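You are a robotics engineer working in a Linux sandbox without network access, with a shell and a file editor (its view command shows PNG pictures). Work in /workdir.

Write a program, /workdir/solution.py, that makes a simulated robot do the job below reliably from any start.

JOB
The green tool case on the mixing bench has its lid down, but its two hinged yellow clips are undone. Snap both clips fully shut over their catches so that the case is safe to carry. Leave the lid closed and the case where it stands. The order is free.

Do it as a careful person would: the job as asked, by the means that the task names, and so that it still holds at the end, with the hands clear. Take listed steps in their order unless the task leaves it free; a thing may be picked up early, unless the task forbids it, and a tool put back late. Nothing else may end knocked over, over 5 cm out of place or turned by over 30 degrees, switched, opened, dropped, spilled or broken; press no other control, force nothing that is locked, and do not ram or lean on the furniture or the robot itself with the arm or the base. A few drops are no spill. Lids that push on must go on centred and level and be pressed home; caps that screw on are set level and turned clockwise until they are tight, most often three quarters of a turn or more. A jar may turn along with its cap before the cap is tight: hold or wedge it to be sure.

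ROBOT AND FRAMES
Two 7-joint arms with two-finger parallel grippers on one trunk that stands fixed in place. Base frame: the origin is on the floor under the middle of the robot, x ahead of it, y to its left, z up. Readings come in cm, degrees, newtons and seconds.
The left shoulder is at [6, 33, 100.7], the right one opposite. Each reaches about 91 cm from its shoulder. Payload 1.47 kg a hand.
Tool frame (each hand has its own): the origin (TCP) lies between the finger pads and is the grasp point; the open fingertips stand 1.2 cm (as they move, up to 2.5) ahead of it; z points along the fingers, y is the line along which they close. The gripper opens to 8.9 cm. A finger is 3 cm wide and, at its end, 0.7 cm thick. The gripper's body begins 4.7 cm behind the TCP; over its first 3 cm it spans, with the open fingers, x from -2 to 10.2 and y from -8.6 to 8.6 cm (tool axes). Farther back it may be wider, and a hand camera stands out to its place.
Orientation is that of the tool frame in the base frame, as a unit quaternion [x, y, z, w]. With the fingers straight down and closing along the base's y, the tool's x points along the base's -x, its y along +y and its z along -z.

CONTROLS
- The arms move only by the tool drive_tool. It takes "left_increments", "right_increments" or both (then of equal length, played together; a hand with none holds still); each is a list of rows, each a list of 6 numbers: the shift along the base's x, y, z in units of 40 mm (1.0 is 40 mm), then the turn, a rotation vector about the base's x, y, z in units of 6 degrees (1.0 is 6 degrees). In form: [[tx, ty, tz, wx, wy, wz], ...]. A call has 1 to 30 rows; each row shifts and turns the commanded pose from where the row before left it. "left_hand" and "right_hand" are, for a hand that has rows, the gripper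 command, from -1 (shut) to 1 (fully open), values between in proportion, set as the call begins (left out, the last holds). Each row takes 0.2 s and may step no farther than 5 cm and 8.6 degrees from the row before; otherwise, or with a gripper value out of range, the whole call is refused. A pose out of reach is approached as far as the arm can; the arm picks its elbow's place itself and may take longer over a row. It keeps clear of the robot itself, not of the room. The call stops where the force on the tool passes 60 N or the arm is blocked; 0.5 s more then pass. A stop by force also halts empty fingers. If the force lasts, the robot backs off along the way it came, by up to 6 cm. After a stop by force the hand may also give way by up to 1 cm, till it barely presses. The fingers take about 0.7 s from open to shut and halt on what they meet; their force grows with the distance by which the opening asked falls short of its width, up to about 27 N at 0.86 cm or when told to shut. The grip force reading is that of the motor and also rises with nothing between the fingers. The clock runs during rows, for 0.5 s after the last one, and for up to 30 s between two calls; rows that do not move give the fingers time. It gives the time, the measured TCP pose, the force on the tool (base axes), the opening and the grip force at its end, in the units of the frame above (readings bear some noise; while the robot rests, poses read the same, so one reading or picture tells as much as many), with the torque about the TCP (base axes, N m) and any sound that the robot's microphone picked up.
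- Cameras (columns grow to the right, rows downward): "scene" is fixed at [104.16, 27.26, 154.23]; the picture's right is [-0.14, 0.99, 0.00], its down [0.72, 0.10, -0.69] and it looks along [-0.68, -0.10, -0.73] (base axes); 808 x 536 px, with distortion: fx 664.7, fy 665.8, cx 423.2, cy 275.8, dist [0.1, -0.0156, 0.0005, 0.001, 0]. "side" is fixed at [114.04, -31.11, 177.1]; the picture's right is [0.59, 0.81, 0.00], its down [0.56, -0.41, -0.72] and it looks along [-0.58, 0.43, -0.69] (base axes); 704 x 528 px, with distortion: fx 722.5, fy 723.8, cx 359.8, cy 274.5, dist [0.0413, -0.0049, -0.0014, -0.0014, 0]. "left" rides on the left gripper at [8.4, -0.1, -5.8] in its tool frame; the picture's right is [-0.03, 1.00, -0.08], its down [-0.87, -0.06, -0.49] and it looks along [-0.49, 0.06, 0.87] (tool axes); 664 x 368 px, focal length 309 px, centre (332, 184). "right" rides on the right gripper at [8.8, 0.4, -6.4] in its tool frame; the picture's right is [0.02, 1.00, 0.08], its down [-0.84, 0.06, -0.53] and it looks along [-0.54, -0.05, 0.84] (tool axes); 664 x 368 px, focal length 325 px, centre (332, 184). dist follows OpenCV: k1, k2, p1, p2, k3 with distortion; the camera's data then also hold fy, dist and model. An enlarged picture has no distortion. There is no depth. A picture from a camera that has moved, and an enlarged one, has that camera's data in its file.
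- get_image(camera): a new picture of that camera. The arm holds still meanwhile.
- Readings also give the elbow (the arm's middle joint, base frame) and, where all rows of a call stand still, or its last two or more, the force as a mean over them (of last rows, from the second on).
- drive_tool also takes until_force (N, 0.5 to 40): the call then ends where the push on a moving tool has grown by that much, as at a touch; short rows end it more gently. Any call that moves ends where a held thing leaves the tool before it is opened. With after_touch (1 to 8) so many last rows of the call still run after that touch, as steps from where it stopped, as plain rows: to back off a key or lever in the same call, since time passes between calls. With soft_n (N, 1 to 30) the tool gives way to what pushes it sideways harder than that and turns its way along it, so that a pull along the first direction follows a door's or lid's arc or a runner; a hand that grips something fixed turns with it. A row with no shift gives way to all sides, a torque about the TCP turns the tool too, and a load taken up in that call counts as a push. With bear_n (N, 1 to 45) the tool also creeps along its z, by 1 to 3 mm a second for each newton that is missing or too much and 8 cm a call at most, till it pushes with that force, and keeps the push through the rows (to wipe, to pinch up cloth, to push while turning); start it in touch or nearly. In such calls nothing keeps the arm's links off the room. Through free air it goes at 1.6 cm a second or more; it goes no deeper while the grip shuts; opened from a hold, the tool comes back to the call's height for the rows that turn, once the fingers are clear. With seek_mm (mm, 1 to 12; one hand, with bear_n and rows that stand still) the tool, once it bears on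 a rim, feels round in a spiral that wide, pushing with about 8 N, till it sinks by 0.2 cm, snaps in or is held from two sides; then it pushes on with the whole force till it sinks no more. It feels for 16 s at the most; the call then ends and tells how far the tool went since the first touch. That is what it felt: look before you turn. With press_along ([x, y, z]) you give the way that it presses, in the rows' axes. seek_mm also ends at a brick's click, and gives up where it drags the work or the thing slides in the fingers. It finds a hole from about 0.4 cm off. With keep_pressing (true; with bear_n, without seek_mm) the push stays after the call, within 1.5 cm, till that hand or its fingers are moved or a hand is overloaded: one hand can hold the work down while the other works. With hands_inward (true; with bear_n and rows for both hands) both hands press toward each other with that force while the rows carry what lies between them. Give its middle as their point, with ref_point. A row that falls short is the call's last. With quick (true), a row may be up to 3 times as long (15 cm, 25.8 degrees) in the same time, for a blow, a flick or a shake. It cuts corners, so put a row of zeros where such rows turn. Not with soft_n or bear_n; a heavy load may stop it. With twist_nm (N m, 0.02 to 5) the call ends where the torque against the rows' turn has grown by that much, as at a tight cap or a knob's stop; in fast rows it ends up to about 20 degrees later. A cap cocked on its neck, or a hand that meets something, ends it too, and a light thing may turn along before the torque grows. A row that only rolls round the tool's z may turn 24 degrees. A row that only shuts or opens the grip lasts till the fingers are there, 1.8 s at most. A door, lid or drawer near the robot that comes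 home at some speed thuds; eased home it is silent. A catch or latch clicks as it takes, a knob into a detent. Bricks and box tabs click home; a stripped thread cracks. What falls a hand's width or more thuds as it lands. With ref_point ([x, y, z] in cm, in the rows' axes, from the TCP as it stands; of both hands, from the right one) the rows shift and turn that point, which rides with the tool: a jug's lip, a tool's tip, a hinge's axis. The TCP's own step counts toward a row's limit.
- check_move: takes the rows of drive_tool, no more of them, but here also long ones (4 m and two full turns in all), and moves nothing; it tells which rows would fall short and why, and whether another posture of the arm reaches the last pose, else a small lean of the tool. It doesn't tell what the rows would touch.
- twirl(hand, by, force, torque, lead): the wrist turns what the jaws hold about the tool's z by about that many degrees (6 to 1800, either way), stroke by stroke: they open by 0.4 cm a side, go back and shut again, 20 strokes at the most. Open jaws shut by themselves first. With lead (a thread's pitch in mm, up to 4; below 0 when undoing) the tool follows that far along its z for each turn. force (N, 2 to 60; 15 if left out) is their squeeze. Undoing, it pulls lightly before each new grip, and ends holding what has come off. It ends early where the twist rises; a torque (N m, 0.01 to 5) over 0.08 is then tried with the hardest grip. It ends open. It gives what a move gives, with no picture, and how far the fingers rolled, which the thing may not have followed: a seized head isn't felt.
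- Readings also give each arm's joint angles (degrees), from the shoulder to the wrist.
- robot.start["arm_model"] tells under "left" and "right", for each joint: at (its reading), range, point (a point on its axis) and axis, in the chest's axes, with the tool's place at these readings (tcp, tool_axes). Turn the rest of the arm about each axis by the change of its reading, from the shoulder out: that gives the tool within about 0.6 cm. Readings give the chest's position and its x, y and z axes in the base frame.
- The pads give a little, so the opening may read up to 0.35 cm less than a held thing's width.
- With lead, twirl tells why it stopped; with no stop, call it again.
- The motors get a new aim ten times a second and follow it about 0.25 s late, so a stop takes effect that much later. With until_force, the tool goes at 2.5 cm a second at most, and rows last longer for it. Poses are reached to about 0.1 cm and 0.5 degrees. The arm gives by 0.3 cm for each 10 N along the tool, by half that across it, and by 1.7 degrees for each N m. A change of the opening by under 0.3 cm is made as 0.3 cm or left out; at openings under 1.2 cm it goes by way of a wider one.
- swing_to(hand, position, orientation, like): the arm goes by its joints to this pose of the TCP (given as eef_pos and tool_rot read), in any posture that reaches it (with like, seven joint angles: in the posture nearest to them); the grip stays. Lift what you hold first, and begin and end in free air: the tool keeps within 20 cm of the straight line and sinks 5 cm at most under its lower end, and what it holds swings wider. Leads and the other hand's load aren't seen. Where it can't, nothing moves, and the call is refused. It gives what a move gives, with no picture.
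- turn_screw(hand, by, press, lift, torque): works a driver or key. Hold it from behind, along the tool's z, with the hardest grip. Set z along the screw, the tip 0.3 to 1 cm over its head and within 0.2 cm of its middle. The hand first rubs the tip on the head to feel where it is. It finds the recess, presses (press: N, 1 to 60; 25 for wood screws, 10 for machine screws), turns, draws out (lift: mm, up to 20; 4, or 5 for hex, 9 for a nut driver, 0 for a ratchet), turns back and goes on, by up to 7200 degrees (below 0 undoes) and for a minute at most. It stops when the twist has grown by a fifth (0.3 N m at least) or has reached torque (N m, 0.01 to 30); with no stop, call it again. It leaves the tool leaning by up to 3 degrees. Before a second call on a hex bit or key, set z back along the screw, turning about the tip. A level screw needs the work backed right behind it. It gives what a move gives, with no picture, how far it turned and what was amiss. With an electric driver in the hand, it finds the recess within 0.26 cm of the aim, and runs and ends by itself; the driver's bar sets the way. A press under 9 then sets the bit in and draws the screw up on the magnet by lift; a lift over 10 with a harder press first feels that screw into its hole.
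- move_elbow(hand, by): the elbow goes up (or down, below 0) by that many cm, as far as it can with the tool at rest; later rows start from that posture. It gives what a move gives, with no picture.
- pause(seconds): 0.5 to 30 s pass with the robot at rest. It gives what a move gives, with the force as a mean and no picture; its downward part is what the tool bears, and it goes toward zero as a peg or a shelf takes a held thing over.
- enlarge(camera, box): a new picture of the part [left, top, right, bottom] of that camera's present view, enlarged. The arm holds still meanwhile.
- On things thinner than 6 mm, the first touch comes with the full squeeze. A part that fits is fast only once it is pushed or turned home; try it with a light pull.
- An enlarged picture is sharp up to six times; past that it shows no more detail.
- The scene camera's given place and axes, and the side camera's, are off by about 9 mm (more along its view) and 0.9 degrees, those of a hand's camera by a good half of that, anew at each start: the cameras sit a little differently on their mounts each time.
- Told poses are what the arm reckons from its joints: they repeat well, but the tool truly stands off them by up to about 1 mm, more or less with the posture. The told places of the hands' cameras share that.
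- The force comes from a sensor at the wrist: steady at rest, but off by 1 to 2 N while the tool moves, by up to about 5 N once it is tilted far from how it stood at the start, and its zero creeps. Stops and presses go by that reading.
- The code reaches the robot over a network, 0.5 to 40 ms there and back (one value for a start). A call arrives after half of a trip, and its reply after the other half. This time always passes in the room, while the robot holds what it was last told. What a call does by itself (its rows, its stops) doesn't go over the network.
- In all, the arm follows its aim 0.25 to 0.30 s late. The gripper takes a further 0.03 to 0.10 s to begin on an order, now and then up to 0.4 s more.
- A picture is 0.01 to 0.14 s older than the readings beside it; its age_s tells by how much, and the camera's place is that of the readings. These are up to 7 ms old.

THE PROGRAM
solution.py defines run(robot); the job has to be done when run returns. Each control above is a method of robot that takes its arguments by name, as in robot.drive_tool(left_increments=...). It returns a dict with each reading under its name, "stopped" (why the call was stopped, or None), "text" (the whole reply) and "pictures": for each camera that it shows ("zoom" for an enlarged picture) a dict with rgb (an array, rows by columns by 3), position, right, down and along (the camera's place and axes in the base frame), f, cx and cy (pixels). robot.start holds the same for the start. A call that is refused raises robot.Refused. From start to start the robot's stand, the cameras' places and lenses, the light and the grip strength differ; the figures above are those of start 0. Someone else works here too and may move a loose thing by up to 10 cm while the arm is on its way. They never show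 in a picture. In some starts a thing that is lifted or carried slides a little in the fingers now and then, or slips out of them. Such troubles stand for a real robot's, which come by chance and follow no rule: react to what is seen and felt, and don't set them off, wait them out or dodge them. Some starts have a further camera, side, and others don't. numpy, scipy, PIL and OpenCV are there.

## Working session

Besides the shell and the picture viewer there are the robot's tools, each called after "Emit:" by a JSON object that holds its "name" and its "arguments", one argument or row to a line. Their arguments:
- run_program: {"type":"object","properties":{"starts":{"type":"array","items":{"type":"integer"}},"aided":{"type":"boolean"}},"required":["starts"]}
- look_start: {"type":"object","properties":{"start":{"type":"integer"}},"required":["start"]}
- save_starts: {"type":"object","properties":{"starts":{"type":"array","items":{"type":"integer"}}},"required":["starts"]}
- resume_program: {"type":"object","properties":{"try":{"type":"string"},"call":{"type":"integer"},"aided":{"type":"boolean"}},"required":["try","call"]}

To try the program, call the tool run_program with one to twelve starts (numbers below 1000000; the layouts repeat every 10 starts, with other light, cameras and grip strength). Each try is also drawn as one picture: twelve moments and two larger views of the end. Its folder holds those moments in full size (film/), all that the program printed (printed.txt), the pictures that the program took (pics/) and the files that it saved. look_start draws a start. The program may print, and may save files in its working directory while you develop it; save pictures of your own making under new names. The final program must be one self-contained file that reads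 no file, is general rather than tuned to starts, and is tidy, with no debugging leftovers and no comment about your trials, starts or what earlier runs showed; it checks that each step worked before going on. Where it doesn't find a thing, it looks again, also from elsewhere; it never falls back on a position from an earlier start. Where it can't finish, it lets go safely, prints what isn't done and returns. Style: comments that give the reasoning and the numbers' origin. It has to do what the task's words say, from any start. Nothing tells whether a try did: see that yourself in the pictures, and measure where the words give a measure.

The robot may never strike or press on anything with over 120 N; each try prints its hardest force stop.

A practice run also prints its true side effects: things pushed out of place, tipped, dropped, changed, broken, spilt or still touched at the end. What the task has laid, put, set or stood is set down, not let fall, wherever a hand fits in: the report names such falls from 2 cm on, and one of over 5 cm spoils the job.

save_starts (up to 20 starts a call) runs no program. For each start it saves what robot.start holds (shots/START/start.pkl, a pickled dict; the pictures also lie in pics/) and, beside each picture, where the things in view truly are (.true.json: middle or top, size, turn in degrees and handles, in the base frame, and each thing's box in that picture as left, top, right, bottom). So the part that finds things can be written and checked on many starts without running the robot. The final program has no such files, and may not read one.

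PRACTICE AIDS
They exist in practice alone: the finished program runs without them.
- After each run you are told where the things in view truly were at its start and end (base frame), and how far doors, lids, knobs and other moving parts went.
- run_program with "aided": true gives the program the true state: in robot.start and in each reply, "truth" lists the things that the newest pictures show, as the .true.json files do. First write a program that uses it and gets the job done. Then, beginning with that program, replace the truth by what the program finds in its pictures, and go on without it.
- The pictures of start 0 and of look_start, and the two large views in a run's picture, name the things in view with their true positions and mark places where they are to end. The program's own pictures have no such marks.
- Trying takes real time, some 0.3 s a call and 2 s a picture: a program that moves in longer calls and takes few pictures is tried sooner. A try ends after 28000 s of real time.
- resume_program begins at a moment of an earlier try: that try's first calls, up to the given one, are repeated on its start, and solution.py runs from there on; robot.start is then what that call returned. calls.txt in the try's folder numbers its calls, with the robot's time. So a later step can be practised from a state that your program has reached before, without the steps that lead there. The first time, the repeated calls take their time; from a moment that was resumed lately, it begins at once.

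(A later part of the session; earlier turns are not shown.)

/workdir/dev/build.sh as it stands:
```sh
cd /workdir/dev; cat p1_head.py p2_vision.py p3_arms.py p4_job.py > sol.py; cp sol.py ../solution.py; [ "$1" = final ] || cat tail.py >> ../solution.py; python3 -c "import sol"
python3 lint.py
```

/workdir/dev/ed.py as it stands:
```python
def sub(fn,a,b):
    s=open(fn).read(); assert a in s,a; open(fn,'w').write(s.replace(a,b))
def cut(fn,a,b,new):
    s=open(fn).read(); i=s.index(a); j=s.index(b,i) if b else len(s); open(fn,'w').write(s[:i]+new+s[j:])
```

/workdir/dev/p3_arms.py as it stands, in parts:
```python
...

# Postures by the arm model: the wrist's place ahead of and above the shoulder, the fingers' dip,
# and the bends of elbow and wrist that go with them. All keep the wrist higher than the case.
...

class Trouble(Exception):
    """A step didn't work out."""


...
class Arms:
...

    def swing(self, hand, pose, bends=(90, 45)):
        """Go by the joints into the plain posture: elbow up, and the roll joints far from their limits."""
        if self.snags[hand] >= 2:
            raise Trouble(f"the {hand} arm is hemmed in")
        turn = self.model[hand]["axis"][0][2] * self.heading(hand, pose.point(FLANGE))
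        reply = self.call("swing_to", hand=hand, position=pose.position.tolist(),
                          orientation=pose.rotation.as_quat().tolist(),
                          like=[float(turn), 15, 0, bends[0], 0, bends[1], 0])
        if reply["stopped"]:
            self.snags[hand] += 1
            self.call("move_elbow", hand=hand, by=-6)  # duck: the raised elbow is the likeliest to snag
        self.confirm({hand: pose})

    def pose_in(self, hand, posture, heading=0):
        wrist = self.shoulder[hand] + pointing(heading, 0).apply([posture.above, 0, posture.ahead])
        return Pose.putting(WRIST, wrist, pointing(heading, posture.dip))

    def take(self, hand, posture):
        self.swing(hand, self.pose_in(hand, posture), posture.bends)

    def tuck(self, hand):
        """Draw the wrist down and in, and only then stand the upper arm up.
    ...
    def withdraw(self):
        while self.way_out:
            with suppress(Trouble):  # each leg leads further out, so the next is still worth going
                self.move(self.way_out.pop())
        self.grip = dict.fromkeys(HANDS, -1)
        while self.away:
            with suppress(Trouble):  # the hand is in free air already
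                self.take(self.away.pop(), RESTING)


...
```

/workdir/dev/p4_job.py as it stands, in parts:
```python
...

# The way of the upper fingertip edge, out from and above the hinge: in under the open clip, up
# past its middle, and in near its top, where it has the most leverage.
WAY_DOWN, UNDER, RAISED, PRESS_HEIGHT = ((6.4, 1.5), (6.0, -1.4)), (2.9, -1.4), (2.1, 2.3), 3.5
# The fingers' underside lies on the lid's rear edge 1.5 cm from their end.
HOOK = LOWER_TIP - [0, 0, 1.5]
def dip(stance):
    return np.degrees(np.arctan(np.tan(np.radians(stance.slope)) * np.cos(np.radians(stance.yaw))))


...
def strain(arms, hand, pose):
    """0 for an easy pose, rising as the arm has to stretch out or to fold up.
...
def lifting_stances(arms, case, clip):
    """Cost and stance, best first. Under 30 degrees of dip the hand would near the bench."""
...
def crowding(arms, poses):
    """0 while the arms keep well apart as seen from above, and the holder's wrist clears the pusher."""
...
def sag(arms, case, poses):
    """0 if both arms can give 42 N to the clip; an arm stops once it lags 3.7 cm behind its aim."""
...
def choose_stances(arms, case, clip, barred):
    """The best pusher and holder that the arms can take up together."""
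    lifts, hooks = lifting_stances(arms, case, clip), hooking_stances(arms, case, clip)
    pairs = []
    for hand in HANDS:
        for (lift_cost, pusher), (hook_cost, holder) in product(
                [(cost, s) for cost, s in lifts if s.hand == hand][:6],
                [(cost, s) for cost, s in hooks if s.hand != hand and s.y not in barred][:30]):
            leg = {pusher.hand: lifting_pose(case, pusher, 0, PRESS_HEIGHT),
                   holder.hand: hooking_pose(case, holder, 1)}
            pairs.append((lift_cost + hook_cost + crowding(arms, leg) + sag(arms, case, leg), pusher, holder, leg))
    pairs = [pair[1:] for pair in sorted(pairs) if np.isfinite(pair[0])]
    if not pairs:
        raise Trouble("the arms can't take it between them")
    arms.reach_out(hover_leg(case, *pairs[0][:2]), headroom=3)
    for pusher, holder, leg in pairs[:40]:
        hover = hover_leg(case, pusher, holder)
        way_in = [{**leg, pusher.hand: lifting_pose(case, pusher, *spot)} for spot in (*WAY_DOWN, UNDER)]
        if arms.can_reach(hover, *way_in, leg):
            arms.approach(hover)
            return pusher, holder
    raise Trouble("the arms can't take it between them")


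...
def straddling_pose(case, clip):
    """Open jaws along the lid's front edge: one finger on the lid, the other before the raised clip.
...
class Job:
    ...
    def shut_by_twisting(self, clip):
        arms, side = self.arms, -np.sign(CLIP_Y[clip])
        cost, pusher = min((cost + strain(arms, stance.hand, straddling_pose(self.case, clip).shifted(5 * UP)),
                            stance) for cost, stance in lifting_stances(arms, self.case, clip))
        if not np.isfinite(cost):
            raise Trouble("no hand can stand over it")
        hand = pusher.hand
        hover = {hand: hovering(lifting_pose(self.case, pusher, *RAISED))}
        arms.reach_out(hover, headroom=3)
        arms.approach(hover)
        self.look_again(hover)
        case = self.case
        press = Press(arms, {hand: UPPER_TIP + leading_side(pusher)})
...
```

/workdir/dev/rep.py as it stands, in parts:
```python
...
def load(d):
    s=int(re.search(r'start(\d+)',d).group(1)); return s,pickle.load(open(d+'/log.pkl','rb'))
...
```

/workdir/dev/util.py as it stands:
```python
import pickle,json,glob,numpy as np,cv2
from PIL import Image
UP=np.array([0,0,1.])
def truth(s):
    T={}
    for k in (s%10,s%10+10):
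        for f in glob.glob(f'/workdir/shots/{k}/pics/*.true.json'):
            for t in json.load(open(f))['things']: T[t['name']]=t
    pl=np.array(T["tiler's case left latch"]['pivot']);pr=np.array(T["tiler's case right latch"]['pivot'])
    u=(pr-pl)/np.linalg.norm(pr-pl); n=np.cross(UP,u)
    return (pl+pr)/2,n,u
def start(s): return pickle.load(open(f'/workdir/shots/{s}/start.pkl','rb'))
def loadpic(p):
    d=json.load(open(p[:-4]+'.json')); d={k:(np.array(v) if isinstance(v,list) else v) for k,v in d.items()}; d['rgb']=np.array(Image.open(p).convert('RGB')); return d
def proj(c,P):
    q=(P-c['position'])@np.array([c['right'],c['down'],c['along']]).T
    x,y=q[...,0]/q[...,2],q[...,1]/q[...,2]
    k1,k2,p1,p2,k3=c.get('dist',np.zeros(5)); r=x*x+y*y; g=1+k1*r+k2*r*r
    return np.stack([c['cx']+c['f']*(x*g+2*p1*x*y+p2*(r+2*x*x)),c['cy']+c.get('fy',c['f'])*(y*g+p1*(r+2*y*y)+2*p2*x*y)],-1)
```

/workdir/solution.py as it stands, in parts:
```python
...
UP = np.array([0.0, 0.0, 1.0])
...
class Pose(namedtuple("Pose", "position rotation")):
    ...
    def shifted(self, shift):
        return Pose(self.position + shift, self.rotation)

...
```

```bash
cd /workdir/dev && python3 rep.py plan,stop ../runs/035_start29 | cut -c1-260 | head -60; cat ov.py | head -30
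```

```text
== ../runs/035_start29
14 touch_li L F -0 0 -0 @ 2.2 81.5 19.6 R F 0 -0 0 @ 8.7 0.8 0.7 | 80.0 80.0  d): the force on the tool changed 
15 touch_li L F -0 0 -0 @ 2.2 81.5 19.6 R F 0 -0 0 @ 8.7 0.8 0.7 | 80.0 80.0  ): the force on the tool changed b
21 plan [('left', 10.2, -15, 42), ('right', 10, 40, 62)]
52 steer L F -11 -0 1 @ -0.3 9.9 -1.7 R F 16 -1 2 @ 27.3 11.5 0.4 | 0.3 80.0 click 
72 plan [('left', -10.2, -45, 42), ('right', -14, -20, 70)]
77 hook_rea L F -0 0 0 @ -8.1 -5.1 6.8 R F -1 -0 -0 @ 29.1 -14.3 1.0 | 0.0 80.0  d): the force on the tool changed 
78 hook_rea L F 0 0 0 @ -8.1 -5.1 6.8 R F -1 -0 0 @ 29.1 -14.3 1.0 | 0.0 80.0  ): the force on the tool changed b
80 hook_rea L F 0 0 0 @ -8.1 -5.1 6.8 R F 0 -0 0 @ 29.9 -14.4 1.4 | 0.0 80.0  d): the force on the tool changed 
81 hook_rea L F 0 0 -0 @ -8.1 -5.1 6.8 R F -0 -1 0 @ 29.9 -14.4 1.3 | 0.0 80.0  ): the force on the tool changed b
84 raise_cl L F -0 0 -0 @ -7.0 -8.2 0.9 R F -0 -1 -0 @ 28.6 -14.4 -0.3 | 0.0 80.0  ): the arm was blocked (arm near t
85 raise_cl L F 0 1 0 @ -7.0 -8.3 0.7 R F -0 -1 -0 @ 28.6 -14.4 -0.3 | 0.0 80.0  : the arm was blocked (arm near th
93 plan [('left', -10.2, -45, 42), ('right', -14, 20, 70)]
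98 hook_rea L F 0 0 0 @ -7.7 -5.2 6.9 R F -0 -0 0 @ 29.1 -13.0 1.0 | 0.0 80.0  d): the force on the tool changed 
99 hook_rea L F 0 0 0 @ -7.7 -5.2 6.9 R F -0 -0 1 @ 29.1 -13.0 1.0 | 0.0 80.0  ): the force on the tool changed b
101 hook_rea L F 0 0 0 @ -7.7 -5.2 6.9 R F -0 -0 0 @ 29.8 -12.9 1.3 | 0.0 80.0  d): the force on the tool changed 
102 hook_rea L F 0 0 -0 @ -7.7 -5.2 6.9 R F -0 -0 1 @ 29.8 -12.9 1.3 | 0.0 80.0  ): the force on the tool changed b
105 raise_cl L F 0 0 -0 @ -6.6 -9.1 -0.8 R F 0 -0 -0 @ 28.6 -12.9 -0.2 | 0.0 80.0  ): the arm was blocked (arm near t
106 raise_cl L F 0 0 -0 @ -6.6 -9.1 -0.8 R F 0 -0 -0 @ 28.6 -12.9 -0.2 | 0.0 80.0  : the arm was blocked (arm near th
136 shut_by_ L F 1 1 0 @ 5.9 12.6 2.0 R F 0 0 0 @ 0.0 -6.5 2.8 | 0.0 6.7  : the force on the tool changed by
137 shut_by_ L F 0 0 1 @ 5.8 12.6 2.0 R F 0 0 0 @ 0.0 -6.5 2.8 | 0.0 6.7  : the force on the tool changed by
138 shut_by_ L F 0 0 -0 @ 5.8 12.6 2.0 R F -0 -1 1 @ 0.0 -6.5 -2.2 | 0.0 6.7  d): the force on the tool changed 
139 shut_by_ L F 0 0 -0 @ 5.8 12.6 2.0 R F -0 -1 1 @ 0.0 -6.5 -2.2 | 0.0 6.7  ): the force on the tool changed b
161 steer L F -3 3 29 @ 5.8 12.6 2.1 R F -4 -0 51 @ 0.4 -5.8 -2.7 | 0.0 -0.0 click 
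163 let_go L F 1 0 1 @ 5.9 12.6 2.0 R F 0 -1 2 @ 0.4 -6.1 -2.3 | 0.0 0.0  d): the held thing left the tool; 
import sys
from rep import *
import sol
def fits(d):
    s,L=load(d); pics=sorted(p for p in glob.glob(d+'/pics/*.png') if '/000_' not in p); i=0; cur=[]; out=[]; fresh=True
    for e in L:
        if e['kind']=='get_image':
            if fresh: cur=[]; fresh=False
            cur.append(pics[i]); i+=1
        elif e['kind']=='best_fit' and cur: out.append((sol.Case(*e['out']),cur)); fresh=True
    return out
def draw(p,c):
    P=loadpic(p); v=sol.View(P); E=sol.placed_edges(np.array([c])); su=v.support(E,.5)[0]; im=P['rgb'][...,::-1].copy()
    for q,w in zip(proj(P,E[0][0]),su):
        if abs(q).max()<2000: cv2.circle(im,(int(q[0]),int(q[1])),2,(255,0,255) if w>.4 else (0,0,255) if w<-.2 else (255,255,0),-1)
    cv2.putText(im,p[-13:]+' %.0f %.0f %.0f %.0f'%tuple(sol.evidence(v,c,k) for k in('box','label','left','right')),(5,360),0,.7,(0,255,255),2)
    return im
if __name__=='__main__':
    F=fits(sys.argv[1]); ims=[]
    for k in sys.argv[2:]:
        c,ps=F[int(k)]; ims+=[cv2.resize(draw(p,c),(664,368)) for p in ps]
    if len(ims)%2: ims.append(ims[0]*0)
    cv2.imwrite('/workdir/dev/ov.png',np.vstack([np.hstack(ims[i:i+2]) for i in range(0,len(ims),2)]))
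```

View /workdir/runs/035_start29/film.png

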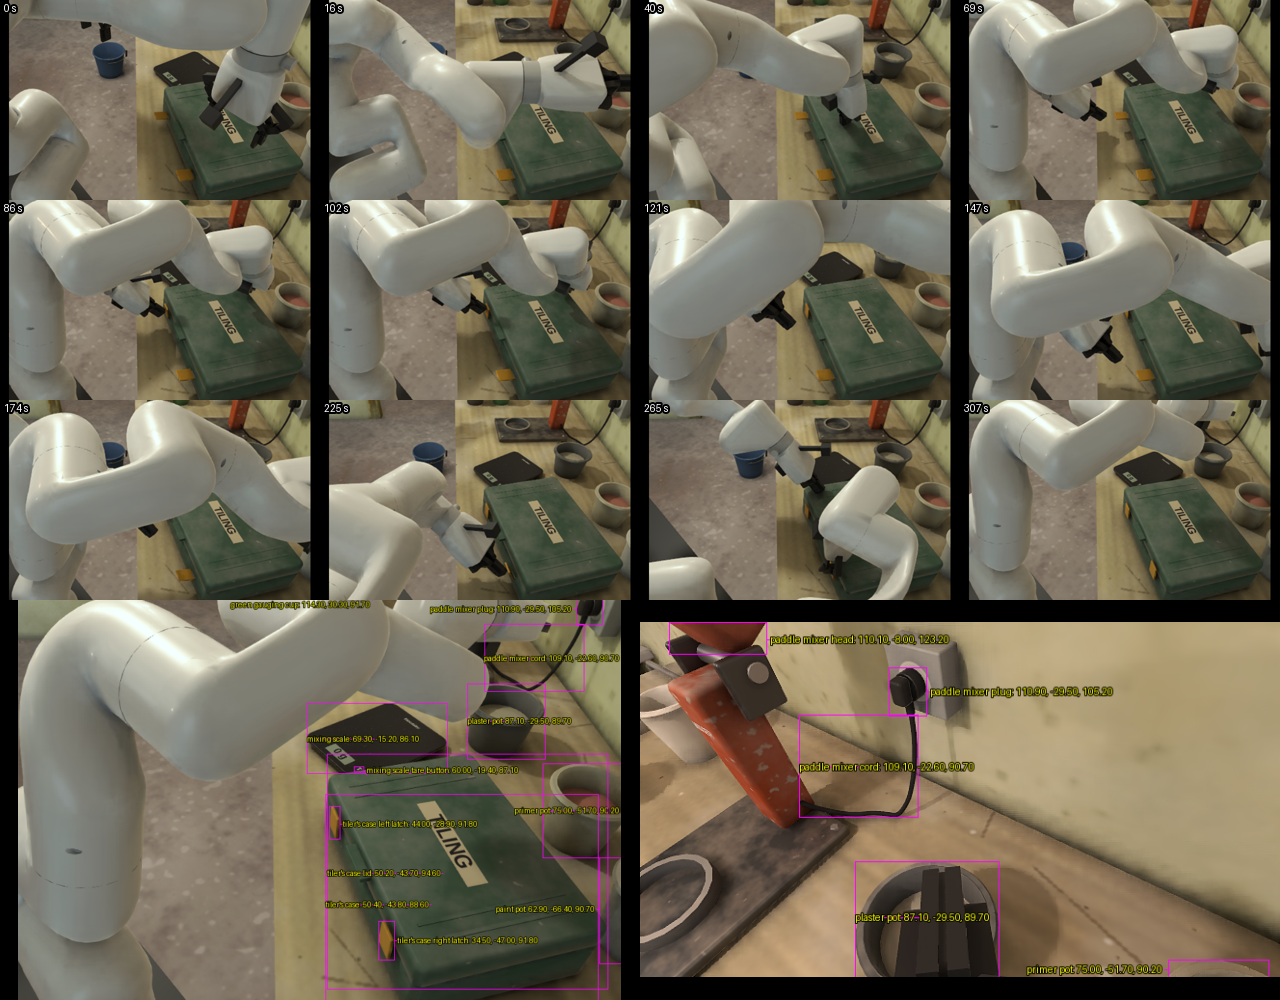

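```bash
cd /workdir/dev && cat tplan.py; cat rep.py | head -40; python3 - <<'EOF'
import pickle
L=pickle.load(open('/workdir/runs/035_start29/log.pkl','rb')) if False else None
from rep import *
s,L=load('../runs/035_start29')
for e in L:
    o=e.get('out')
    if isinstance(o,dict) and o.get('stopped') and 'blocked' in str(o['stopped']): print(o['stopped'])
EOF
```

```text
from util import *
import sol
class R: pass
for s in range(10):
    r=R(); r.start=start(s); a=sol.Arms(r); a.reach_out=lambda *x,**k:0; a.can_reach=lambda *x:True; a.approach=lambda x:0
    o,n,u=truth(s); c=sol.Case(*(o+5.3*UP),np.degrees(np.arctan2(n[1],n[0])),1,80,80); out=[]
    for clip in sol.CLIPS:
        try:
            p,h=sol.choose_stances(a,c,clip,set()); leg={p.hand:sol.lifting_pose(c,p,0,3.5),h.hand:sol.hooking_pose(c,h,1)}; P,H=leg.values()
            out.append('%s%s %s gap %.0f crowd %.1f sag %.1f'%(p.hand[0],p[2:],h[1:],np.linalg.norm(P.point(sol.CAMERA)-H.point(sol.WRIST)),sol.crowding(a,leg),sol.sag(a,c,leg)))
        except sol.Trouble: out.append('-')
    print(s,*out,sep=' | ')
import sys,pickle,re
from util import *
f=lambda v,k=1:' '.join('%.*f'%(k,x) for x in np.ravel(v))
def load(d):
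    s=int(re.search(r'start(\d+)',d).group(1)); return s,pickle.load(open(d+'/log.pkl','rb'))
def frame(T):
    pl=np.array(T["tiler's case left latch"]['pivot']);pr=np.array(T["tiler's case right latch"]['pivot'])
    u=(pl-pr)/np.linalg.norm(pr-pl); n=np.cross(u,UP); return (pl+pr)/2+5.3*UP,np.array([n,u,UP])
if __name__=='__main__':
  want=sys.argv[1].split(',')
  for d in sys.argv[2:]:
    s,L=load(d); o,n,u=truth(s); O,M=o+5.3*UP,np.array([n,-u,UP]); T={}
    for e in L:
        if isinstance(e['out'],dict):
            for t in e['out'].get('truth') or []:
                if 'latch' in t['name']: O[2]=t['pivot'][2]+5.3
    print('==',d); k=0
    for e in L:
        r=e['out']
        if 'kw' in e: k+=1
        if isinstance(r,dict):
            for t in r.get('truth') or []: T[t['name']]=t
        ang=[T.get(f"tiler's case {c} latch",{}).get('now') for c in('left','right')]
        if e['kind']=='best_fit' and 'fit' in want:
            try: O2,M2=frame(T)
            except KeyError: O2,M2=O,M
            print(k,'fit',f(M2@(np.array(r[:3])-O2),2),'yaw %.1f sc %.3f ang %.0f %.0f'%((r[3]-np.degrees(np.arctan2(M2[0,1],M2[0,0]))+180)%360-180,r[4],r[5],r[6]),ang)
        elif e['kind']=='choose_stances' and 'plan' in want: print(k,'plan',r)
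        elif e['kind']=='check_move' and 'check' in want: print(k,r['text'][:200])
        elif 'kw' in e and 'clock' in r and (set(want)&set(e['stack']) or 'all' in want or ('stop' in want and (r.get('stopped') or r.get('heard')))) and e['kind']!='get_image':
            from scipy.spatial.transform import Rotation as R
            print(k,[x for x in e['stack'] if x not in('drive','travel','w','call','<genexpr>')][:2][-1][:8],*[h[0].upper()+' F '+f(M@r[h+'_wrist_force'],0)+' @ '+f(M@(r[h+'_eef_pos']+R.from_quat(r[h+'_tool_rot']).apply([1.5,0,2.43])-O)) for h in('left','right') if h+'_eef_pos' in r],'|',*ang,r.get('heard',''),(r.get('stopped') or '')[28:62])
stopped in row 20 (left hand): the arm was blocked (arm near the other arm); the commanded pose is now the measured one
stopped in row 2 (left hand): the arm was blocked (arm near the other arm); the commanded pose is now the measured one
stopped in row 24 (left hand): the arm was blocked (arm near the other arm); the commanded pose is now the measured one
stopped in row 2 (left hand): the arm was blocked (arm near the other arm); the commanded pose is now the measured one
```

```bash
cd /workdir/dev && python3 tplan.py; python3 rep.py plan ../runs/034_* ../runs/033_* 2>/dev/null | cut -c1-200
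```

```text
0 | r(-15, 50) (14, -40, 62) gap 22 crowd 0.9 sag 2.6 | r(-45, 42) (-6, -40, 45) gap 21 crowd 1.4 sag 27.4
1 | l(15, 50) (10, 40, 45) gap 18 crowd 3.6 sag 27.4 | l(0, 42) (-10, 40, 70) gap 22 crowd 1.1 sag 2.1
2 | l(-30, 35) (10, 40, 62) gap 22 crowd 1.8 sag 0.0 | -
3 | l(0, 42) (6, 40, 45) gap 22 crowd 1.4 sag 5.3 | l(-30, 42) (-14, 40, 45) gap 23 crowd 0.8 sag 0.0
4 | r(-15, 50) (10, -60, 62) gap 26 crowd 0.0 sag 2.2 | l(-30, 42) (-10, 40, 45) gap 19 crowd 6.7 sag 0.6
5 | r(-15, 50) (10, -60, 62) gap 26 crowd 0.0 sag 11.8 | r(-15, 42) (-2, -40, 45) gap 26 crowd 0.0 sag 86.6
6 | l(-15, 42) (6, 40, 45) gap 22 crowd 1.0 sag 0.8 | l(-45, 42) (-14, 40, 45) gap 24 crowd 0.3 sag 1.1
7 | r(-15, 58) (14, -40, 54) gap 21 crowd 1.3 sag 13.6 | r(-15, 50) (2, -20, 45) gap 22 crowd 1.2 sag 57.7
8 | r(-15, 50) (10, -60, 62) gap 26 crowd 0.0 sag 2.3 | l(-30, 42) (-14, 40, 45) gap 23 crowd 3.1 sag 0.0
9 | l(-15, 42) (10, 40, 62) gap 20 crowd 2.3 sag 0.0 | l(-45, 42) (-14, 20, 70) gap 23 crowd 3.8 sag 0.0
== ../runs/034_start13
30 plan [('left', 10.2, 0, 42), ('right', 6, 40, 45)]
74 plan [('left', -10.2, -30, 42), ('right', -14, 40, 45)]
== ../runs/034_start14
28 plan [('right', 10.2, -15, 50), ('left', 10, -60, 62)]
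71 plan [('left', -10.2, -30, 42), ('right', -10, 40, 45)]
== ../runs/034_start16
35 plan [('left', 10.2, -15, 42), ('right', 6, 40, 45)]
82 plan [('left', -10.2, -45, 42), ('right', -14, 40, 45)]
== ../runs/034_start18
31 plan [('right', 10.2, -15, 50), ('left', 10, -60, 62)]
79 plan [('left', -10.2, -30, 42), ('right', -14, 40, 45)]
== ../runs/034_start19
32 plan [('left', 10.2, -15, 42), ('right', 10, 40, 62)]
73 plan [('left', -10.2, -45, 42), ('right', -14, 20, 70)]
94 plan [('left', -10.2, -45, 42), ('right', -14, 20, 70)]
== ../runs/034_start22
32 plan [('left', 10.2, -30, 35), ('right', 10, 40, 62)]
== ../runs/034_start40
32 plan [('right', 10.2, -15, 50), ('left', 14, -40, 62)]
76 plan [('right', -10.2, -45, 42), ('left', -6, -40, 45)]
== ../runs/034_start45
33 plan [('right', 10.2, -15, 50), ('left', 10, -60, 62)]
78 plan [('right', -10.2, -15, 42), ('left', 2, -60, 62)]
```

```bash
cd /workdir/dev && python3 - <<'EOF'
from ed import *
cut('p3_arms.py','# Postures by the arm model','\n\nclass Trouble','''# Postures by the arm model: the wrist's place ahead of and above the shoulder, and the fingers' dip.
# Both keep the wrist higher than the case.
Posture = namedtuple("Posture", "ahead above dip")
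TUCKED = Posture(30, 4, -22)  # the upper arm upright, with the forearm at its lowest
RESTING = Posture(45, 15, 20)  # the upper arm 14 degrees forward, much as at work
# The bends of elbow and wrist that go with working over the bench, and with resting.
WORKING_BENDS, RESTING_BENDS = (90, 45), (108, -13)
''')
sub('p3_arms.py','bends=(90, 45)','bends=WORKING_BENDS')
sub('p3_arms.py','''    def take(self, hand, posture):
        self.swing(hand, self.pose_in(hand, posture), posture.bends)

''','')
sub('p3_arms.py','''            with suppress(Trouble):  # the hand is in free air already
                self.take(self.away.pop(), RESTING)
''','''            hand = self.away.pop()
            with suppress(Trouble):  # the hand is in free air already
                self.swing(hand, self.pose_in(hand, RESTING), RESTING_BENDS)
''')
sub('p4_job.py','''# The way of the upper fingertip edge, out from and above the hinge: in under the open clip, up
# past its middle, and in near its top, where it has the most leverage.
WAY_DOWN, UNDER, RAISED, PRESS_HEIGHT = ((6.4, 1.5), (6.0, -1.4)), (2.9, -1.4), (2.1, 2.3), 3.5
''','''# The way of the upper fingertip edge, as distances out from and above the hinge of a 3.8 cm clip.
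WAY_DOWN = (6.4, 1.5), (6.0, -1.4)  # down, 2 cm clear of the open clip's end
UNDER = (2.9, -1.4)  # in beneath it
RAISED = (2.1, 2.3)  # up, till it leans out by about half of its 80 degrees
PRESS_HEIGHT = 3.5  # near its top, where a push has the most leverage
''')
EOF
sh build.sh final; awk 'length>110' ../solution.py | wc -l; awk 'length>110 {print NR": "length}' ../solution.py; tail -5 ../solution.py; grep -n -i "start\b\|trial\|truth\|pickle\|open(" ../solution.py
```

```text
2
657: 115
802: 111
    except Trouble as trouble:
        print(f"Stopping: {trouble}.")
        arms.withdraw()
    for clip in CLIPS:
        print(f"The {clip} clip is shut." if shut[clip] else f"NOT DONE: the {clip} clip isn't shut.")
178:    for probe, keep, trials, rounds in ((3.0, 240, 5, 3), (1.6, 120, 10, 5), (0.8, 20, 30, 6),
182:            shape = (len(fits), trials)
268:        self.reading = dict(robot.start)
269:        self.model = robot.start["arm_model"]
270:        chest, axes = np.array(robot.start["chest position"]), np.array(robot.start["chest axes"])
382:        band = self.shoulder[hand][2] + 19, self.robot.start[f"{hand}_elbow"][2]
718:    start = press.contacts()
719:    ways = squeeze_ways(start)
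721:        moved = press.contacts() - start
739:    start, axes = press.contacts(), case.axes.as_matrix()
740:    by_force = np.array([[0, 1, 1], [0, 0, 1]])[:len(start)]
741:    loads = np.array([MOST_PUSH, 30])[:len(start)]
743:        moved = (press.contacts() - start) @ axes
859:        job.case = find_case(arms, [View(picture) for picture in robot.start["pictures"].values()])
```

```bash
cd /workdir/dev && python3 - <<'EOF'
from ed import *
sub('p4_job.py','''            pairs.append((lift_cost + hook_cost + crowding(arms, leg) + sag(arms, case, leg), pusher, holder, leg))
''','''            cost = lift_cost + hook_cost + crowding(arms, leg) + sag(arms, case, leg)
            pairs.append((cost, pusher, holder, leg))
''')
sub('p4_job.py','''        cost, pusher = min((cost + strain(arms, stance.hand, straddling_pose(self.case, clip).shifted(5 * UP)),
                            stance) for cost, stance in lifting_stances(arms, self.case, clip))
''','''        above = straddling_pose(self.case, clip).shifted(5 * UP)
        cost, pusher = min((cost + strain(arms, stance.hand, above), stance)
                           for cost, stance in lifting_stances(arms, self.case, clip))
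''')
sub('p2_vision.py','trials','samples')
EOF
sh build.sh final; grep -n "samples" p2_vision.py | tail -5; cp ../solution.py final_v1.py
```

```text
46:PART, EDGE_POINT, EDGE_OUT, EDGE_ALONG, EDGE_RADIUS = edge_samples()
60:    """The edge samples in the base frame, for many guesses (rows like a Case) at once."""
124:    """About how many edge samples the pictures bear out for each guess, less one for 3 % off size."""
141:    for probe, keep, samples, rounds in ((3.0, 240, 5, 3), (1.6, 120, 10, 5), (0.8, 20, 30, 6),
145:            shape = (len(fits), samples)
```

Emit:
{"name": "run_program", "arguments": {
  "starts": [200,201,202,203,204,205,206,207,208,209]
}}

```text
start 200: the program ran to its end; ended at 210 s after 128 calls; force stops 0; side effects: none; picture: runs/036_start200/film.png
truly, at the start (base frame, cm): tiler's case left latch middle [55.6, 23.4, 91.1], turned to 80.0 degrees (shut 0.0, open 80.0); tiler's case right latch middle [75.3, 18.0, 91.1], turned to 80.0 degrees (shut 0.0, open 80.0); mixing scale tare button middle [41.3, 54.1, 87.9], slid to -0.0 (shut 0.0, open 0.2)
truly, at the end (base frame, cm): tiler's case left latch middle [56.1, 25.0, 92.6], turned to 0.0 degrees (shut 0.0, open 80.0); tiler's case right latch middle [75.8, 19.6, 92.6], turned to -0.0 degrees (shut 0.0, open 80.0); tiler's case lid middle [69.2, 34.2, 95.5], turned to -0.0 degrees (shut 0.0, open 105.0); tiler's case middle [69.2, 34.5, 89.4], turned -15.0 degrees; paint pot middle [87.0, 53.6, 91.5], turned 30.0 degrees; orange sponge middle [98.0, 40.6, 88.0]; primer pot middle [72.7, 61.2, 91.0], turned 14.0 degrees; mug middle [92.3, -13.1, 80.8], turned -42.0 degrees
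truly, parts that move: tiler's case left latch turns from 0 (shut) to 80 (open) degrees: 80 at the start, -0 to 80 on the way, 0 at the end; tiler's case right latch turns from 0 (shut) to 80 (open) degrees: 80 at the start, -0 to 80 on the way, -0 at the end; mixing scale tare button slides from 0 (shut) to 2 (open) mm: -0 at the start, -0 to -0 on the way, -0 at the end; tiler's case lid turns from 0 (shut) to 105 (open) degrees: -0 at the start, -0 to -0 on the way, -0 at the end
The left clip is shut.
The right clip is shut.

start 201: the program ran to its end; ended at 210 s after 120 calls; force stops 0; side effects: none; picture: runs/036_start201/film.png
truly, at the start (base frame, cm): tiler's case left latch middle [66.3, -0.2, 92.1], turned to 80.0 degrees (shut 0.0, open 80.0); tiler's case right latch middle [51.3, -13.9, 92.1], turned to 80.0 degrees (shut 0.0, open 80.0); mixing scale tare button middle [60.8, 9.8, 88.9], slid to -0.0 (shut 0.0, open 0.2); tiler's case lid middle [68.3, -17.5, 96.4], turned to -0.0 degrees (shut 0.0, open 105.0); mixing scale middle [64.3, 19.4, 87.9], turned -53.0 degrees; tiler's case middle [68.5, -17.6, 90.4], turned -138.0 degrees
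truly, at the end (base frame, cm): tiler's case left latch middle [67.5, -1.5, 93.6], turned to 0.0 degrees (shut 0.0, open 80.0); tiler's case right latch middle [52.4, -15.2, 93.6], turned to 0.0 degrees (shut 0.0, open 80.0); tiler's case lid middle [68.3, -17.5, 96.4], turned to -0.0 degrees (shut 0.0, open 105.0); tiler's case middle [68.4, -17.6, 90.4], turned -138.0 degrees; orange sponge middle [95.0, -35.6, 89.0]; mixing scale middle [64.3, 19.4, 87.9], turned -53.0 degrees; paint pot middle [98.0, -18.9, 92.5], turned -59.0 degrees; mixing scale tare button middle [60.8, 9.8, 88.9], slid to -0.0 (shut 0.0, open 0.2); primer pot middle [94.5, 3.5, 92.0], turned -29.0 degrees
truly, parts that move: tiler's case left latch turns from 0 (shut) to 80 (open) degrees: 80 at the start, -0 to 80 on the way, 0 at the end; tiler's case right latch turns from 0 (shut) to 80 (open) degrees: 80 at the start, -0 to 80 on the way, 0 at the end; mixing scale tare button slides from 0 (shut) to 2 (open) mm: -0 at the start, -0 to -0 on the way, -0 at the end; tiler's case lid turns from 0 (shut) to 105 (open) degrees: -0 at the start, -0 to -0 on the way, -0 at the end
The left clip is shut.
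The right clip is shut.

start 202: the program ran to its end; ended at 231 s after 126 calls; force stops 0; side effects: none; picture: runs/036_start202/film.png
truly, at the start (base frame, cm): tiler's case left latch middle [32.5, -43.2, 90.2], turned to 80.0 degrees (shut 0.0, open 80.0); tiler's case right latch middle [18.4, -58.0, 90.2], turned to 80.0 degrees (shut 0.0, open 80.0); tiler's case lid middle [35.7, -60.3, 94.6], turned to -0.0 degrees (shut 0.0, open 105.0); mixing scale tare button middle [48.1, -36.0, 87.0], slid to -0.0 (shut 0.0, open 0.2); tiler's case middle [35.9, -60.5, 88.5], turned -134.0 degrees; mixing scale middle [57.6, -32.2, 86.0], turned -100.0 degrees; primer pot middle [58.9, -70.1, 90.1], turned -50.0 degrees; paint pot middle [46.6, -78.3, 90.6], turned -46.0 degrees; plaster pot middle [74.6, -54.6, 89.6], turned -64.0 degrees
truly, at the end (base frame, cm): tiler's case left latch middle [33.7, -44.4, 91.7], turned to 0.0 degrees (shut 0.0, open 80.0); tiler's case right latch middle [19.7, -59.3, 91.7], turned to 0.0 degrees (shut 0.0, open 80.0); paddle mixer head middle [104.0, -33.5, 123.2], turned to 60.0 degrees (shut 0.0, open 60.0); paddle mixer plug middle [100.3, -54.7, 105.1], turned -142.0 degrees; plaster pot middle [74.6, -54.6, 89.6], turned -64.0 degrees; mixing scale middle [57.6, -32.2, 86.0], turned -100.0 degrees; paddle mixer cord middle [99.9, -47.5, 90.6]; mixing scale tare button middle [48.1, -36.0, 87.0], slid to -0.0 (shut 0.0, open 0.2); black gauging cup middle [107.2, 14.1, 91.6], turned -52.0 degrees
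truly, parts that move: tiler's case left latch turns from 0 (shut) to 80 (open) degrees: 80 at the start, -0 to 80 on the way, 0 at the end; tiler's case right latch turns from 0 (shut) to 80 (open) degrees: 80 at the start, -0 to 80 on the way, 0 at the end; tiler's case lid turns from 0 (shut) to 105 (open) degrees: -0 at the start, -0 to -0 on the way, -0 at the end; mixing scale tare button slides from 0 (shut) to 2 (open) mm: -0 at the start, -0 to -0 on the way, -0 at the end; paddle mixer head turns from 0 (shut) to 60 (open) degrees: 60 at the start, 60 to 60 on the way, 60 at the end
The right clip: the arms can't take it between them.
The right clip: the arms can't take it between them.
The left clip is shut.
The right clip is shut.

start 203: the program ran to its end; ended at 200 s after 117 calls; force stops 0; side effects: none; picture: runs/036_start203/film.png
truly, at the start (base frame, cm): tiler's case left latch middle [59.7, -2.3, 90.9], turned to 80.0 degrees (shut 0.0, open 80.0); tiler's case right latch middle [59.8, -22.7, 90.9], turned to 80.0 degrees (shut 0.0, open 80.0); mixing scale tare button middle [61.7, 12.3, 87.7], slid to -0.0 (shut 0.0, open 0.2); mixing scale middle [70.2, 17.9, 86.7], turned -89.0 degrees; tiler's case lid middle [73.9, -12.4, 95.2], turned to -0.0 degrees (shut 0.0, open 105.0)
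truly, at the end (base frame, cm): tiler's case left latch middle [61.4, -2.3, 92.4], turned to 0.0 degrees (shut 0.0, open 80.0); tiler's case right latch middle [61.4, -22.7, 92.4], turned to 0.0 degrees (shut 0.0, open 80.0); tiler's case lid middle [73.8, -12.4, 95.2], turned to -0.0 degrees (shut 0.0, open 105.0); paddle mixer head middle [98.3, 50.0, 123.8], turned to 60.0 degrees (shut 0.0, open 60.0); mixing scale middle [70.2, 17.9, 86.7], turned -89.0 degrees; orange sponge middle [96.7, -37.1, 87.8]; tiler's case middle [74.0, -12.4, 89.2], turned -90.0 degrees; paint pot middle [101.4, -18.8, 91.3], turned 26.0 degrees; mixing scale tare button middle [61.7, 12.3, 87.7], slid to -0.0 (shut 0.0, open 0.2); paddle mixer cord middle [106.1, 37.6, 91.3]; plaster pot middle [102.8, 17.6, 90.3], turned 37.0 degrees; primer pot middle [97.9, -5.0, 90.8], turned -7.0 degrees
truly, parts that move: tiler's case left latch turns from 0 (shut) to 80 (open) degrees: 80 at the start, -0 to 80 on the way, 0 at the end; tiler's case right latch turns from 0 (shut) to 80 (open) degrees: 80 at the start, -0 to 80 on the way, 0 at the end; mixing scale tare button slides from 0 (shut) to 2 (open) mm: -0 at the start, -0 to -0 on the way, -0 at the end; tiler's case lid turns from 0 (shut) to 105 (open) degrees: -0 at the start, -0 to -0 on the way, -0 at the end; paddle mixer head turns from 0 (shut) to 60 (open) degrees: 60 at the start, 60 to 60 on the way, 60 at the end
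The left clip is shut.
The right clip is shut.

start 204: the program ran to its end; ended at 223 s after 135 calls; force stops 0; side effects: none; picture: runs/036_start204/film.png
truly, at the start (base frame, cm): tiler's case left latch middle [51.3, 4.8, 91.7], turned to 80.0 degrees (shut 0.0, open 80.0); tiler's case right latch middle [58.1, -14.5, 91.7], turned to 80.0 degrees (shut 0.0, open 80.0); mixing scale tare button middle [45.8, 32.6, 88.5], slid to -0.0 (shut 0.0, open 0.2); tiler's case lid middle [68.0, -0.2, 96.1], turned to -0.0 degrees (shut 0.0, open 105.0); tiler's case middle [68.2, -0.1, 90.0], turned -71.0 degrees; mixing scale middle [53.5, 39.4, 87.5], turned -81.0 degrees
truly, at the end (base frame, cm): tiler's case left latch middle [52.9, 5.3, 93.2], turned to 0.0 degrees (shut 0.0, open 80.0); tiler's case right latch middle [59.7, -13.9, 93.2], turned to 0.0 degrees (shut 0.0, open 80.0); plaster pot middle [93.5, 33.8, 91.1], turned 38.0 degrees; primer pot middle [86.3, 17.7, 91.6], turned -51.0 degrees; paddle mixer plug middle [101.6, 51.8, 106.6], turned -85.0 degrees; orange sponge middle [97.5, -19.9, 88.6]; mixing scale middle [53.5, 39.4, 87.5], turned -81.0 degrees; paddle mixer head middle [85.8, 66.4, 124.7], turned to 60.0 degrees (shut 0.0, open 60.0); paddle mixer cord middle [95.4, 55.3, 92.1]; tiler's case lid middle [68.0, -0.2, 96.1], turned to -0.0 degrees (shut 0.0, open 105.0); paint pot middle [96.9, -8.7, 92.1], turned 45.0 degrees; kettle lid middle [94.6, -63.9, 98.1], turned to -0.0 degrees (shut 0.0, open 82.0); mixing scale tare button middle [45.8, 32.6, 88.5], slid to -0.0 (shut 0.0, open 0.2); kettle plug middle [111.2, -51.8, 98.6], turned -85.0 degrees; tiler's case middle [68.2, -0.1, 90.0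], turned -71.0 degrees
truly, parts that move: tiler's case left latch turns from 0 (shut) to 80 (open) degrees: 80 at the start, -0 to 80 on the way, 0 at the end; tiler's case right latch turns from 0 (shut) to 80 (open) degrees: 80 at the start, -0 to 80 on the way, 0 at the end; mixing scale tare button slides from 0 (shut) to 2 (open) mm: -0 at the start, -0 to -0 on the way, -0 at the end; tiler's case lid turns from 0 (shut) to 105 (open) degrees: -0 at the start, -0 to -0 on the way, -0 at the end; paddle mixer head turns from 0 (shut) to 60 (open) degrees: 60 at the start, 60 to 60 on the way, 60 at the end; kettle lid turns from 0 (shut) to 82 (open) degrees: -0 at the start, -0 to -0 on the way, -0 at the end
The left clip is shut.
The right clip is shut.

start 205: the program ran to its end; ended at 224 s after 136 calls; force stops 0; side effects: none; picture: runs/036_start205/film.png
truly, at the start (base frame, cm): tiler's case left latch middle [62.8, 9.7, 90.6], turned to 80.0 degrees (shut 0.0, open 80.0); tiler's case right latch middle [74.8, -6.8, 90.6], turned to 80.0 degrees (shut 0.0, open 80.0); mixing scale tare button middle [42.2, 34.8, 87.4], slid to -0.0 (shut 0.0, open 0.2); mixing scale middle [52.0, 37.8, 86.4], turned -105.0 degrees
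truly, at the end (base frame, cm): tiler's case left latch middle [63.9, 10.4, 92.1], turned to 0.0 degrees (shut 0.0, open 80.0); tiler's case right latch middle [76.2, -5.8, 92.1], turned to 0.0 degrees (shut 0.0, open 80.0); primer pot middle [88.5, 41.0, 90.5], turned 14.0 degrees; plaster pot middle [74.5, 47.6, 90.0], turned 74.0 degrees; tiler's case lid middle [80.0, 9.8, 94.9], turned to -0.0 degrees (shut 0.0, open 105.0); paint pot middle [100.1, 27.0, 91.0], turned 58.0 degrees; tiler's case middle [80.2, 9.9, 88.9], turned -53.0 degrees; mixing scale middle [52.0, 37.8, 86.4], turned -105.0 degrees; mixing scale tare button middle [42.2, 34.8, 87.4], slid to -0.0 (shut 0.0, open 0.2)
truly, parts that move: tiler's case left latch turns from 0 (shut) to 80 (open) degrees: 80 at the start, -0 to 80 on the way, 0 at the end; tiler's case right latch turns from 0 (shut) to 80 (open) degrees: 80 at the start, -0 to 80 on the way, 0 at the end; mixing scale tare button slides from 0 (shut) to 2 (open) mm: -0 at the start, -0 to -0 on the way, -0 at the end; tiler's case lid turns from 0 (shut) to 105 (open) degrees: -0 at the start, -0 to -0 on the way, -0 at the end
The left clip is shut.
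The right clip is shut.

start 206: the program ran to its end; ended at 205 s after 119 calls; force stops 0; side effects: none; picture: runs/036_start206/film.png
truly, at the start (base frame, cm): tiler's case left latch middle [55.3, -7.1, 90.8], turned to 80.0 degrees (shut 0.0, open 80.0); tiler's case right latch middle [57.4, -27.4, 90.8], turned to 80.0 degrees (shut 0.0, open 80.0); mixing scale tare button middle [57.2, 25.0, 87.5], slid to -0.0 (shut 0.0, open 0.2); mixing scale middle [66.1, 19.8, 86.5], turned -153.0 degrees; tiler's case lid middle [70.4, -15.8, 95.1], turned to -0.0 degrees (shut 0.0, open 105.0)
truly, at the end (base frame, cm): tiler's case left latch middle [56.7, -7.0, 92.2], turned to 0.0 degrees (shut 0.0, open 80.0); tiler's case right latch middle [58.8, -27.3, 92.2], turned to 0.0 degrees (shut 0.0, open 80.0); paddle mixer head middle [94.4, 48.8, 123.7], turned to 60.0 degrees (shut 0.0, open 60.0); tiler's case lid middle [70.1, -15.9, 95.1], turned to -0.0 degrees (shut 0.0, open 105.0); orange sponge middle [91.9, -38.2, 87.7]; mixing scale middle [66.1, 19.8, 86.5], turned -153.0 degrees; paint pot middle [93.8, -20.2, 91.2], turned -36.0 degrees; tiler's case middle [70.3, -15.9, 89.0], turned -84.0 degrees; mixing scale tare button middle [57.2, 25.0, 87.5], slid to -0.0 (shut 0.0, open 0.2); primer pot middle [92.3, -6.0, 90.7], turned -42.0 degrees; plaster pot middle [98.9, 11.2, 90.2], turned 33.0 degrees
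truly, parts that move: tiler's case left latch turns from 0 (shut) to 80 (open) degrees: 80 at the start, -0 to 80 on the way, 0 at the end; tiler's case right latch turns from 0 (shut) to 80 (open) degrees: 80 at the start, -0 to 80 on the way, 0 at the end; mixing scale tare button slides from 0 (shut) to 2 (open) mm: -0 at the start, -0 to -0 on the way, -0 at the end; tiler's case lid turns from 0 (shut) to 105 (open) degrees: -0 at the start, -0 to -0 on the way, -0 at the end; paddle mixer head turns from 0 (shut) to 60 (open) degrees: 60 at the start, 60 to 60 on the way, 60 at the end
The left clip is shut.
The right clip is shut.

start 207: the program ran to its end; ended at 204 s after 124 calls; force stops 0; side effects: none; picture: runs/036_start207/film.png
truly, at the start (base frame, cm): tiler's case left latch middle [51.9, -11.7, 90.2], turned to 80.0 degrees (shut 0.0, open 80.0); tiler's case right latch middle [67.4, -24.9, 90.2], turned to 80.0 degrees (shut 0.0, open 80.0); mixing scale tare button middle [60.1, 22.6, 87.0], slid to -0.0 (shut 0.0, open 0.2); tiler's case lid middle [68.8, -7.5, 94.5], turned to -0.0 degrees (shut 0.0, open 105.0); tiler's case middle [68.9, -7.3, 88.4], turned -40.0 degrees; mixing scale middle [62.4, 32.6, 85.9], turned -45.0 degrees
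truly, at the end (base frame, cm): tiler's case left latch middle [52.9, -10.5, 91.6], turned to 0.0 degrees (shut 0.0, open 80.0); tiler's case right latch middle [68.6, -23.6, 91.6], turned to 0.0 degrees (shut 0.0, open 80.0); plaster pot middle [87.1, 28.9, 89.6], turned -24.0 degrees; mixing scale middle [62.4, 32.6, 85.9], turned -45.0 degrees; paddle mixer plug middle [103.8, 49.6, 105.0], turned -86.0 degrees; tiler's case lid middle [68.7, -7.6, 94.5], turned to -0.0 degrees (shut 0.0, open 105.0); mixing scale tare button middle [60.1, 22.6, 87.0], slid to -0.0 (shut 0.0, open 0.2); paddle mixer head middle [88.3, 64.5, 123.1], turned to 60.0 degrees (shut 0.0, open 60.0); orange sponge middle [98.4, -22.0, 87.1]; primer pot middle [90.8, 9.3, 90.1], turned -53.0 degrees; paddle mixer cord middle [97.7, 53.2, 90.5]; tiler's case middle [68.8, -7.4, 88.4], turned -40.0 degrees; kettle lid middle [94.7, -66.0, 96.5], turned to -0.0 degrees (shut 0.0, open 82.0); paint pot middle [99.0, -7.8, 90.6], turned 19.0 degrees; kettle plug middle [111.5, -54.1, 97.0], turned -86.0 degrees
truly, parts that move: tiler's case left latch turns from 0 (shut) to 80 (open) degrees: 80 at the start, -0 to 80 on the way, 0 at the end; tiler's case right latch turns from 0 (shut) to 80 (open) degrees: 80 at the start, -0 to 80 on the way, 0 at the end; mixing scale tare button slides from 0 (shut) to 2 (open) mm: -0 at the start, -0 to -0 on the way, -0 at the end; tiler's case lid turns from 0 (shut) to 105 (open) degrees: -0 at the start, -0 to -0 on the way, -0 at the end; paddle mixer head turns from 0 (shut) to 60 (open) degrees: 60 at the start, 60 to 60 on the way, 60 at the end; kettle lid turns from 0 (shut) to 82 (open) degrees: -0 at the start, -0 to -0 on the way, -0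 at the end
The left clip is shut.
The right clip is shut.

start 208: the program ran to its end; ended at 216 s after 126 calls; force stops 0; side effects: none; picture: runs/036_start208/film.png
truly, at the start (base frame, cm): tiler's case left latch middle [48.8, 1.1, 91.1], turned to 80.0 degrees (shut 0.0, open 80.0); tiler's case right latch middle [53.8, -18.7, 91.1], turned to 80.0 degrees (shut 0.0, open 80.0); tiler's case lid middle [65.1, -5.4, 95.4], turned to -0.0 degrees (shut 0.0, open 105.0); mixing scale tare button middle [47.7, 32.6, 87.9], slid to -0.0 (shut 0.0, open 0.2); tiler's case middle [65.3, -5.3, 89.3], turned -76.0 degrees; mixing scale middle [57.5, 35.7, 86.8], turned -105.0 degrees
truly, at the end (base frame, cm): tiler's case left latch middle [50.3, 1.5, 92.5], turned to 0.0 degrees (shut 0.0, open 80.0); tiler's case right latch middle [55.3, -18.3, 92.5], turned to 0.0 degrees (shut 0.0, open 80.0); plaster pot middle [92.6, 28.6, 90.5], turned -15.0 degrees; orange sponge middle [92.4, -25.9, 88.0]; mixing scale middle [57.5, 35.7, 86.8], turned -105.0 degrees; paddle mixer cord middle [95.9, 49.2, 91.4]; tiler's case lid middle [64.8, -5.4, 95.4], turned to -0.0 degrees (shut 0.0, open 105.0); paint pot middle [92.8, -9.6, 91.5], turned -41.0 degrees; primer pot middle [91.6, 6.9, 91.0], turned 15.0 degrees; mixing scale tare button middle [47.7, 32.6, 87.9], slid to -0.0 (shut 0.0, open 0.2); tiler's case middle [65.0, -5.4, 89.3], turned -76.0 degrees; kettle plug middle [103.7, -58.7, 97.9], turned -89.0 degrees
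truly, parts that move: tiler's case left latch turns from 0 (shut) to 80 (open) degrees: 80 at the start, -0 to 80 on the way, 0 at the end; tiler's case right latch turns from 0 (shut) to 80 (open) degrees: 80 at the start, -0 to 80 on the way, 0 at the end; tiler's case lid turns from 0 (shut) to 105 (open) degrees: -0 at the start, -0 to -0 on the way, -0 at the end; mixing scale tare button slides from 0 (shut) to 2 (open) mm: -0 at the start, -0 to -0 on the way, -0 at the end
The left clip is shut.
The right clip is shut.

start 209: the program ran to its end; ended at 306 s after 170 calls; force stops 0; side effects: none; picture: runs/036_start209/film.png
truly, at the start (base frame, cm): tiler's case left latch middle [42.5, -28.0, 90.3], turned to 80.0 degrees (shut 0.0, open 80.0); tiler's case right latch middle [33.0, -46.1, 90.3], turned to 80.0 degrees (shut 0.0, open 80.0); tiler's case lid middle [50.3, -43.7, 94.6], turned to -0.0 degrees (shut 0.0, open 105.0); tiler's case middle [50.4, -43.8, 88.6], turned -118.0 degrees; mixing scale tare button middle [60.0, -19.4, 87.1], slid to -0.0 (shut 0.0, open 0.2); paint pot middle [62.9, -66.4, 90.7], turned -80.0 degrees; mixing scale middle [69.3, -15.2, 86.1], turned -98.0 degrees; orange sponge middle [57.2, -77.1, 87.2]; primer pot middle [75.0, -51.7, 90.2], turned -29.0 degrees
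truly, at the end (base frame, cm): tiler's case left latch middle [44.0, -28.9, 91.8], turned to 0.0 degrees (shut 0.0, open 80.0); tiler's case right latch middle [34.5, -47.0, 91.8], turned to 0.0 degrees (shut 0.0, open 80.0); plaster pot middle [87.1, -29.5, 89.7], turned -90.0 degrees; primer pot middle [75.0, -51.7, 90.2], turned -29.0 degrees; mixing scale middle [69.3, -15.2, 86.1], turned -98.0 degrees; tiler's case lid middle [50.2, -43.7, 94.6], turned to -0.0 degrees (shut 0.0, open 105.0); paddle mixer plug middle [110.9, -29.5, 105.2], turned -130.0 degrees; tiler's case middle [50.4, -43.8, 88.6], turned -118.0 degrees; paddle mixer cord middle [109.1, -22.6, 90.7]
truly, parts that move: tiler's case left latch turns from 0 (shut) to 80 (open) degrees: 80 at the start, -0 to 80 on the way, 0 at the end; tiler's case right latch turns from 0 (shut) to 80 (open) degrees: 80 at the start, -0 to 80 on the way, 0 at the end; tiler's case lid turns from 0 (shut) to 105 (open) degrees: -0 at the start, -0 to -0 on the way, -0 at the end; mixing scale tare button slides from 0 (shut) to 2 (open) mm: -0 at the start, -0 to -0 on the way, -0 at the end
The right clip: something is in the way in front of it.
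The right clip: the left hand fell short.
The left clip is shut.
The right clip is shut.
```

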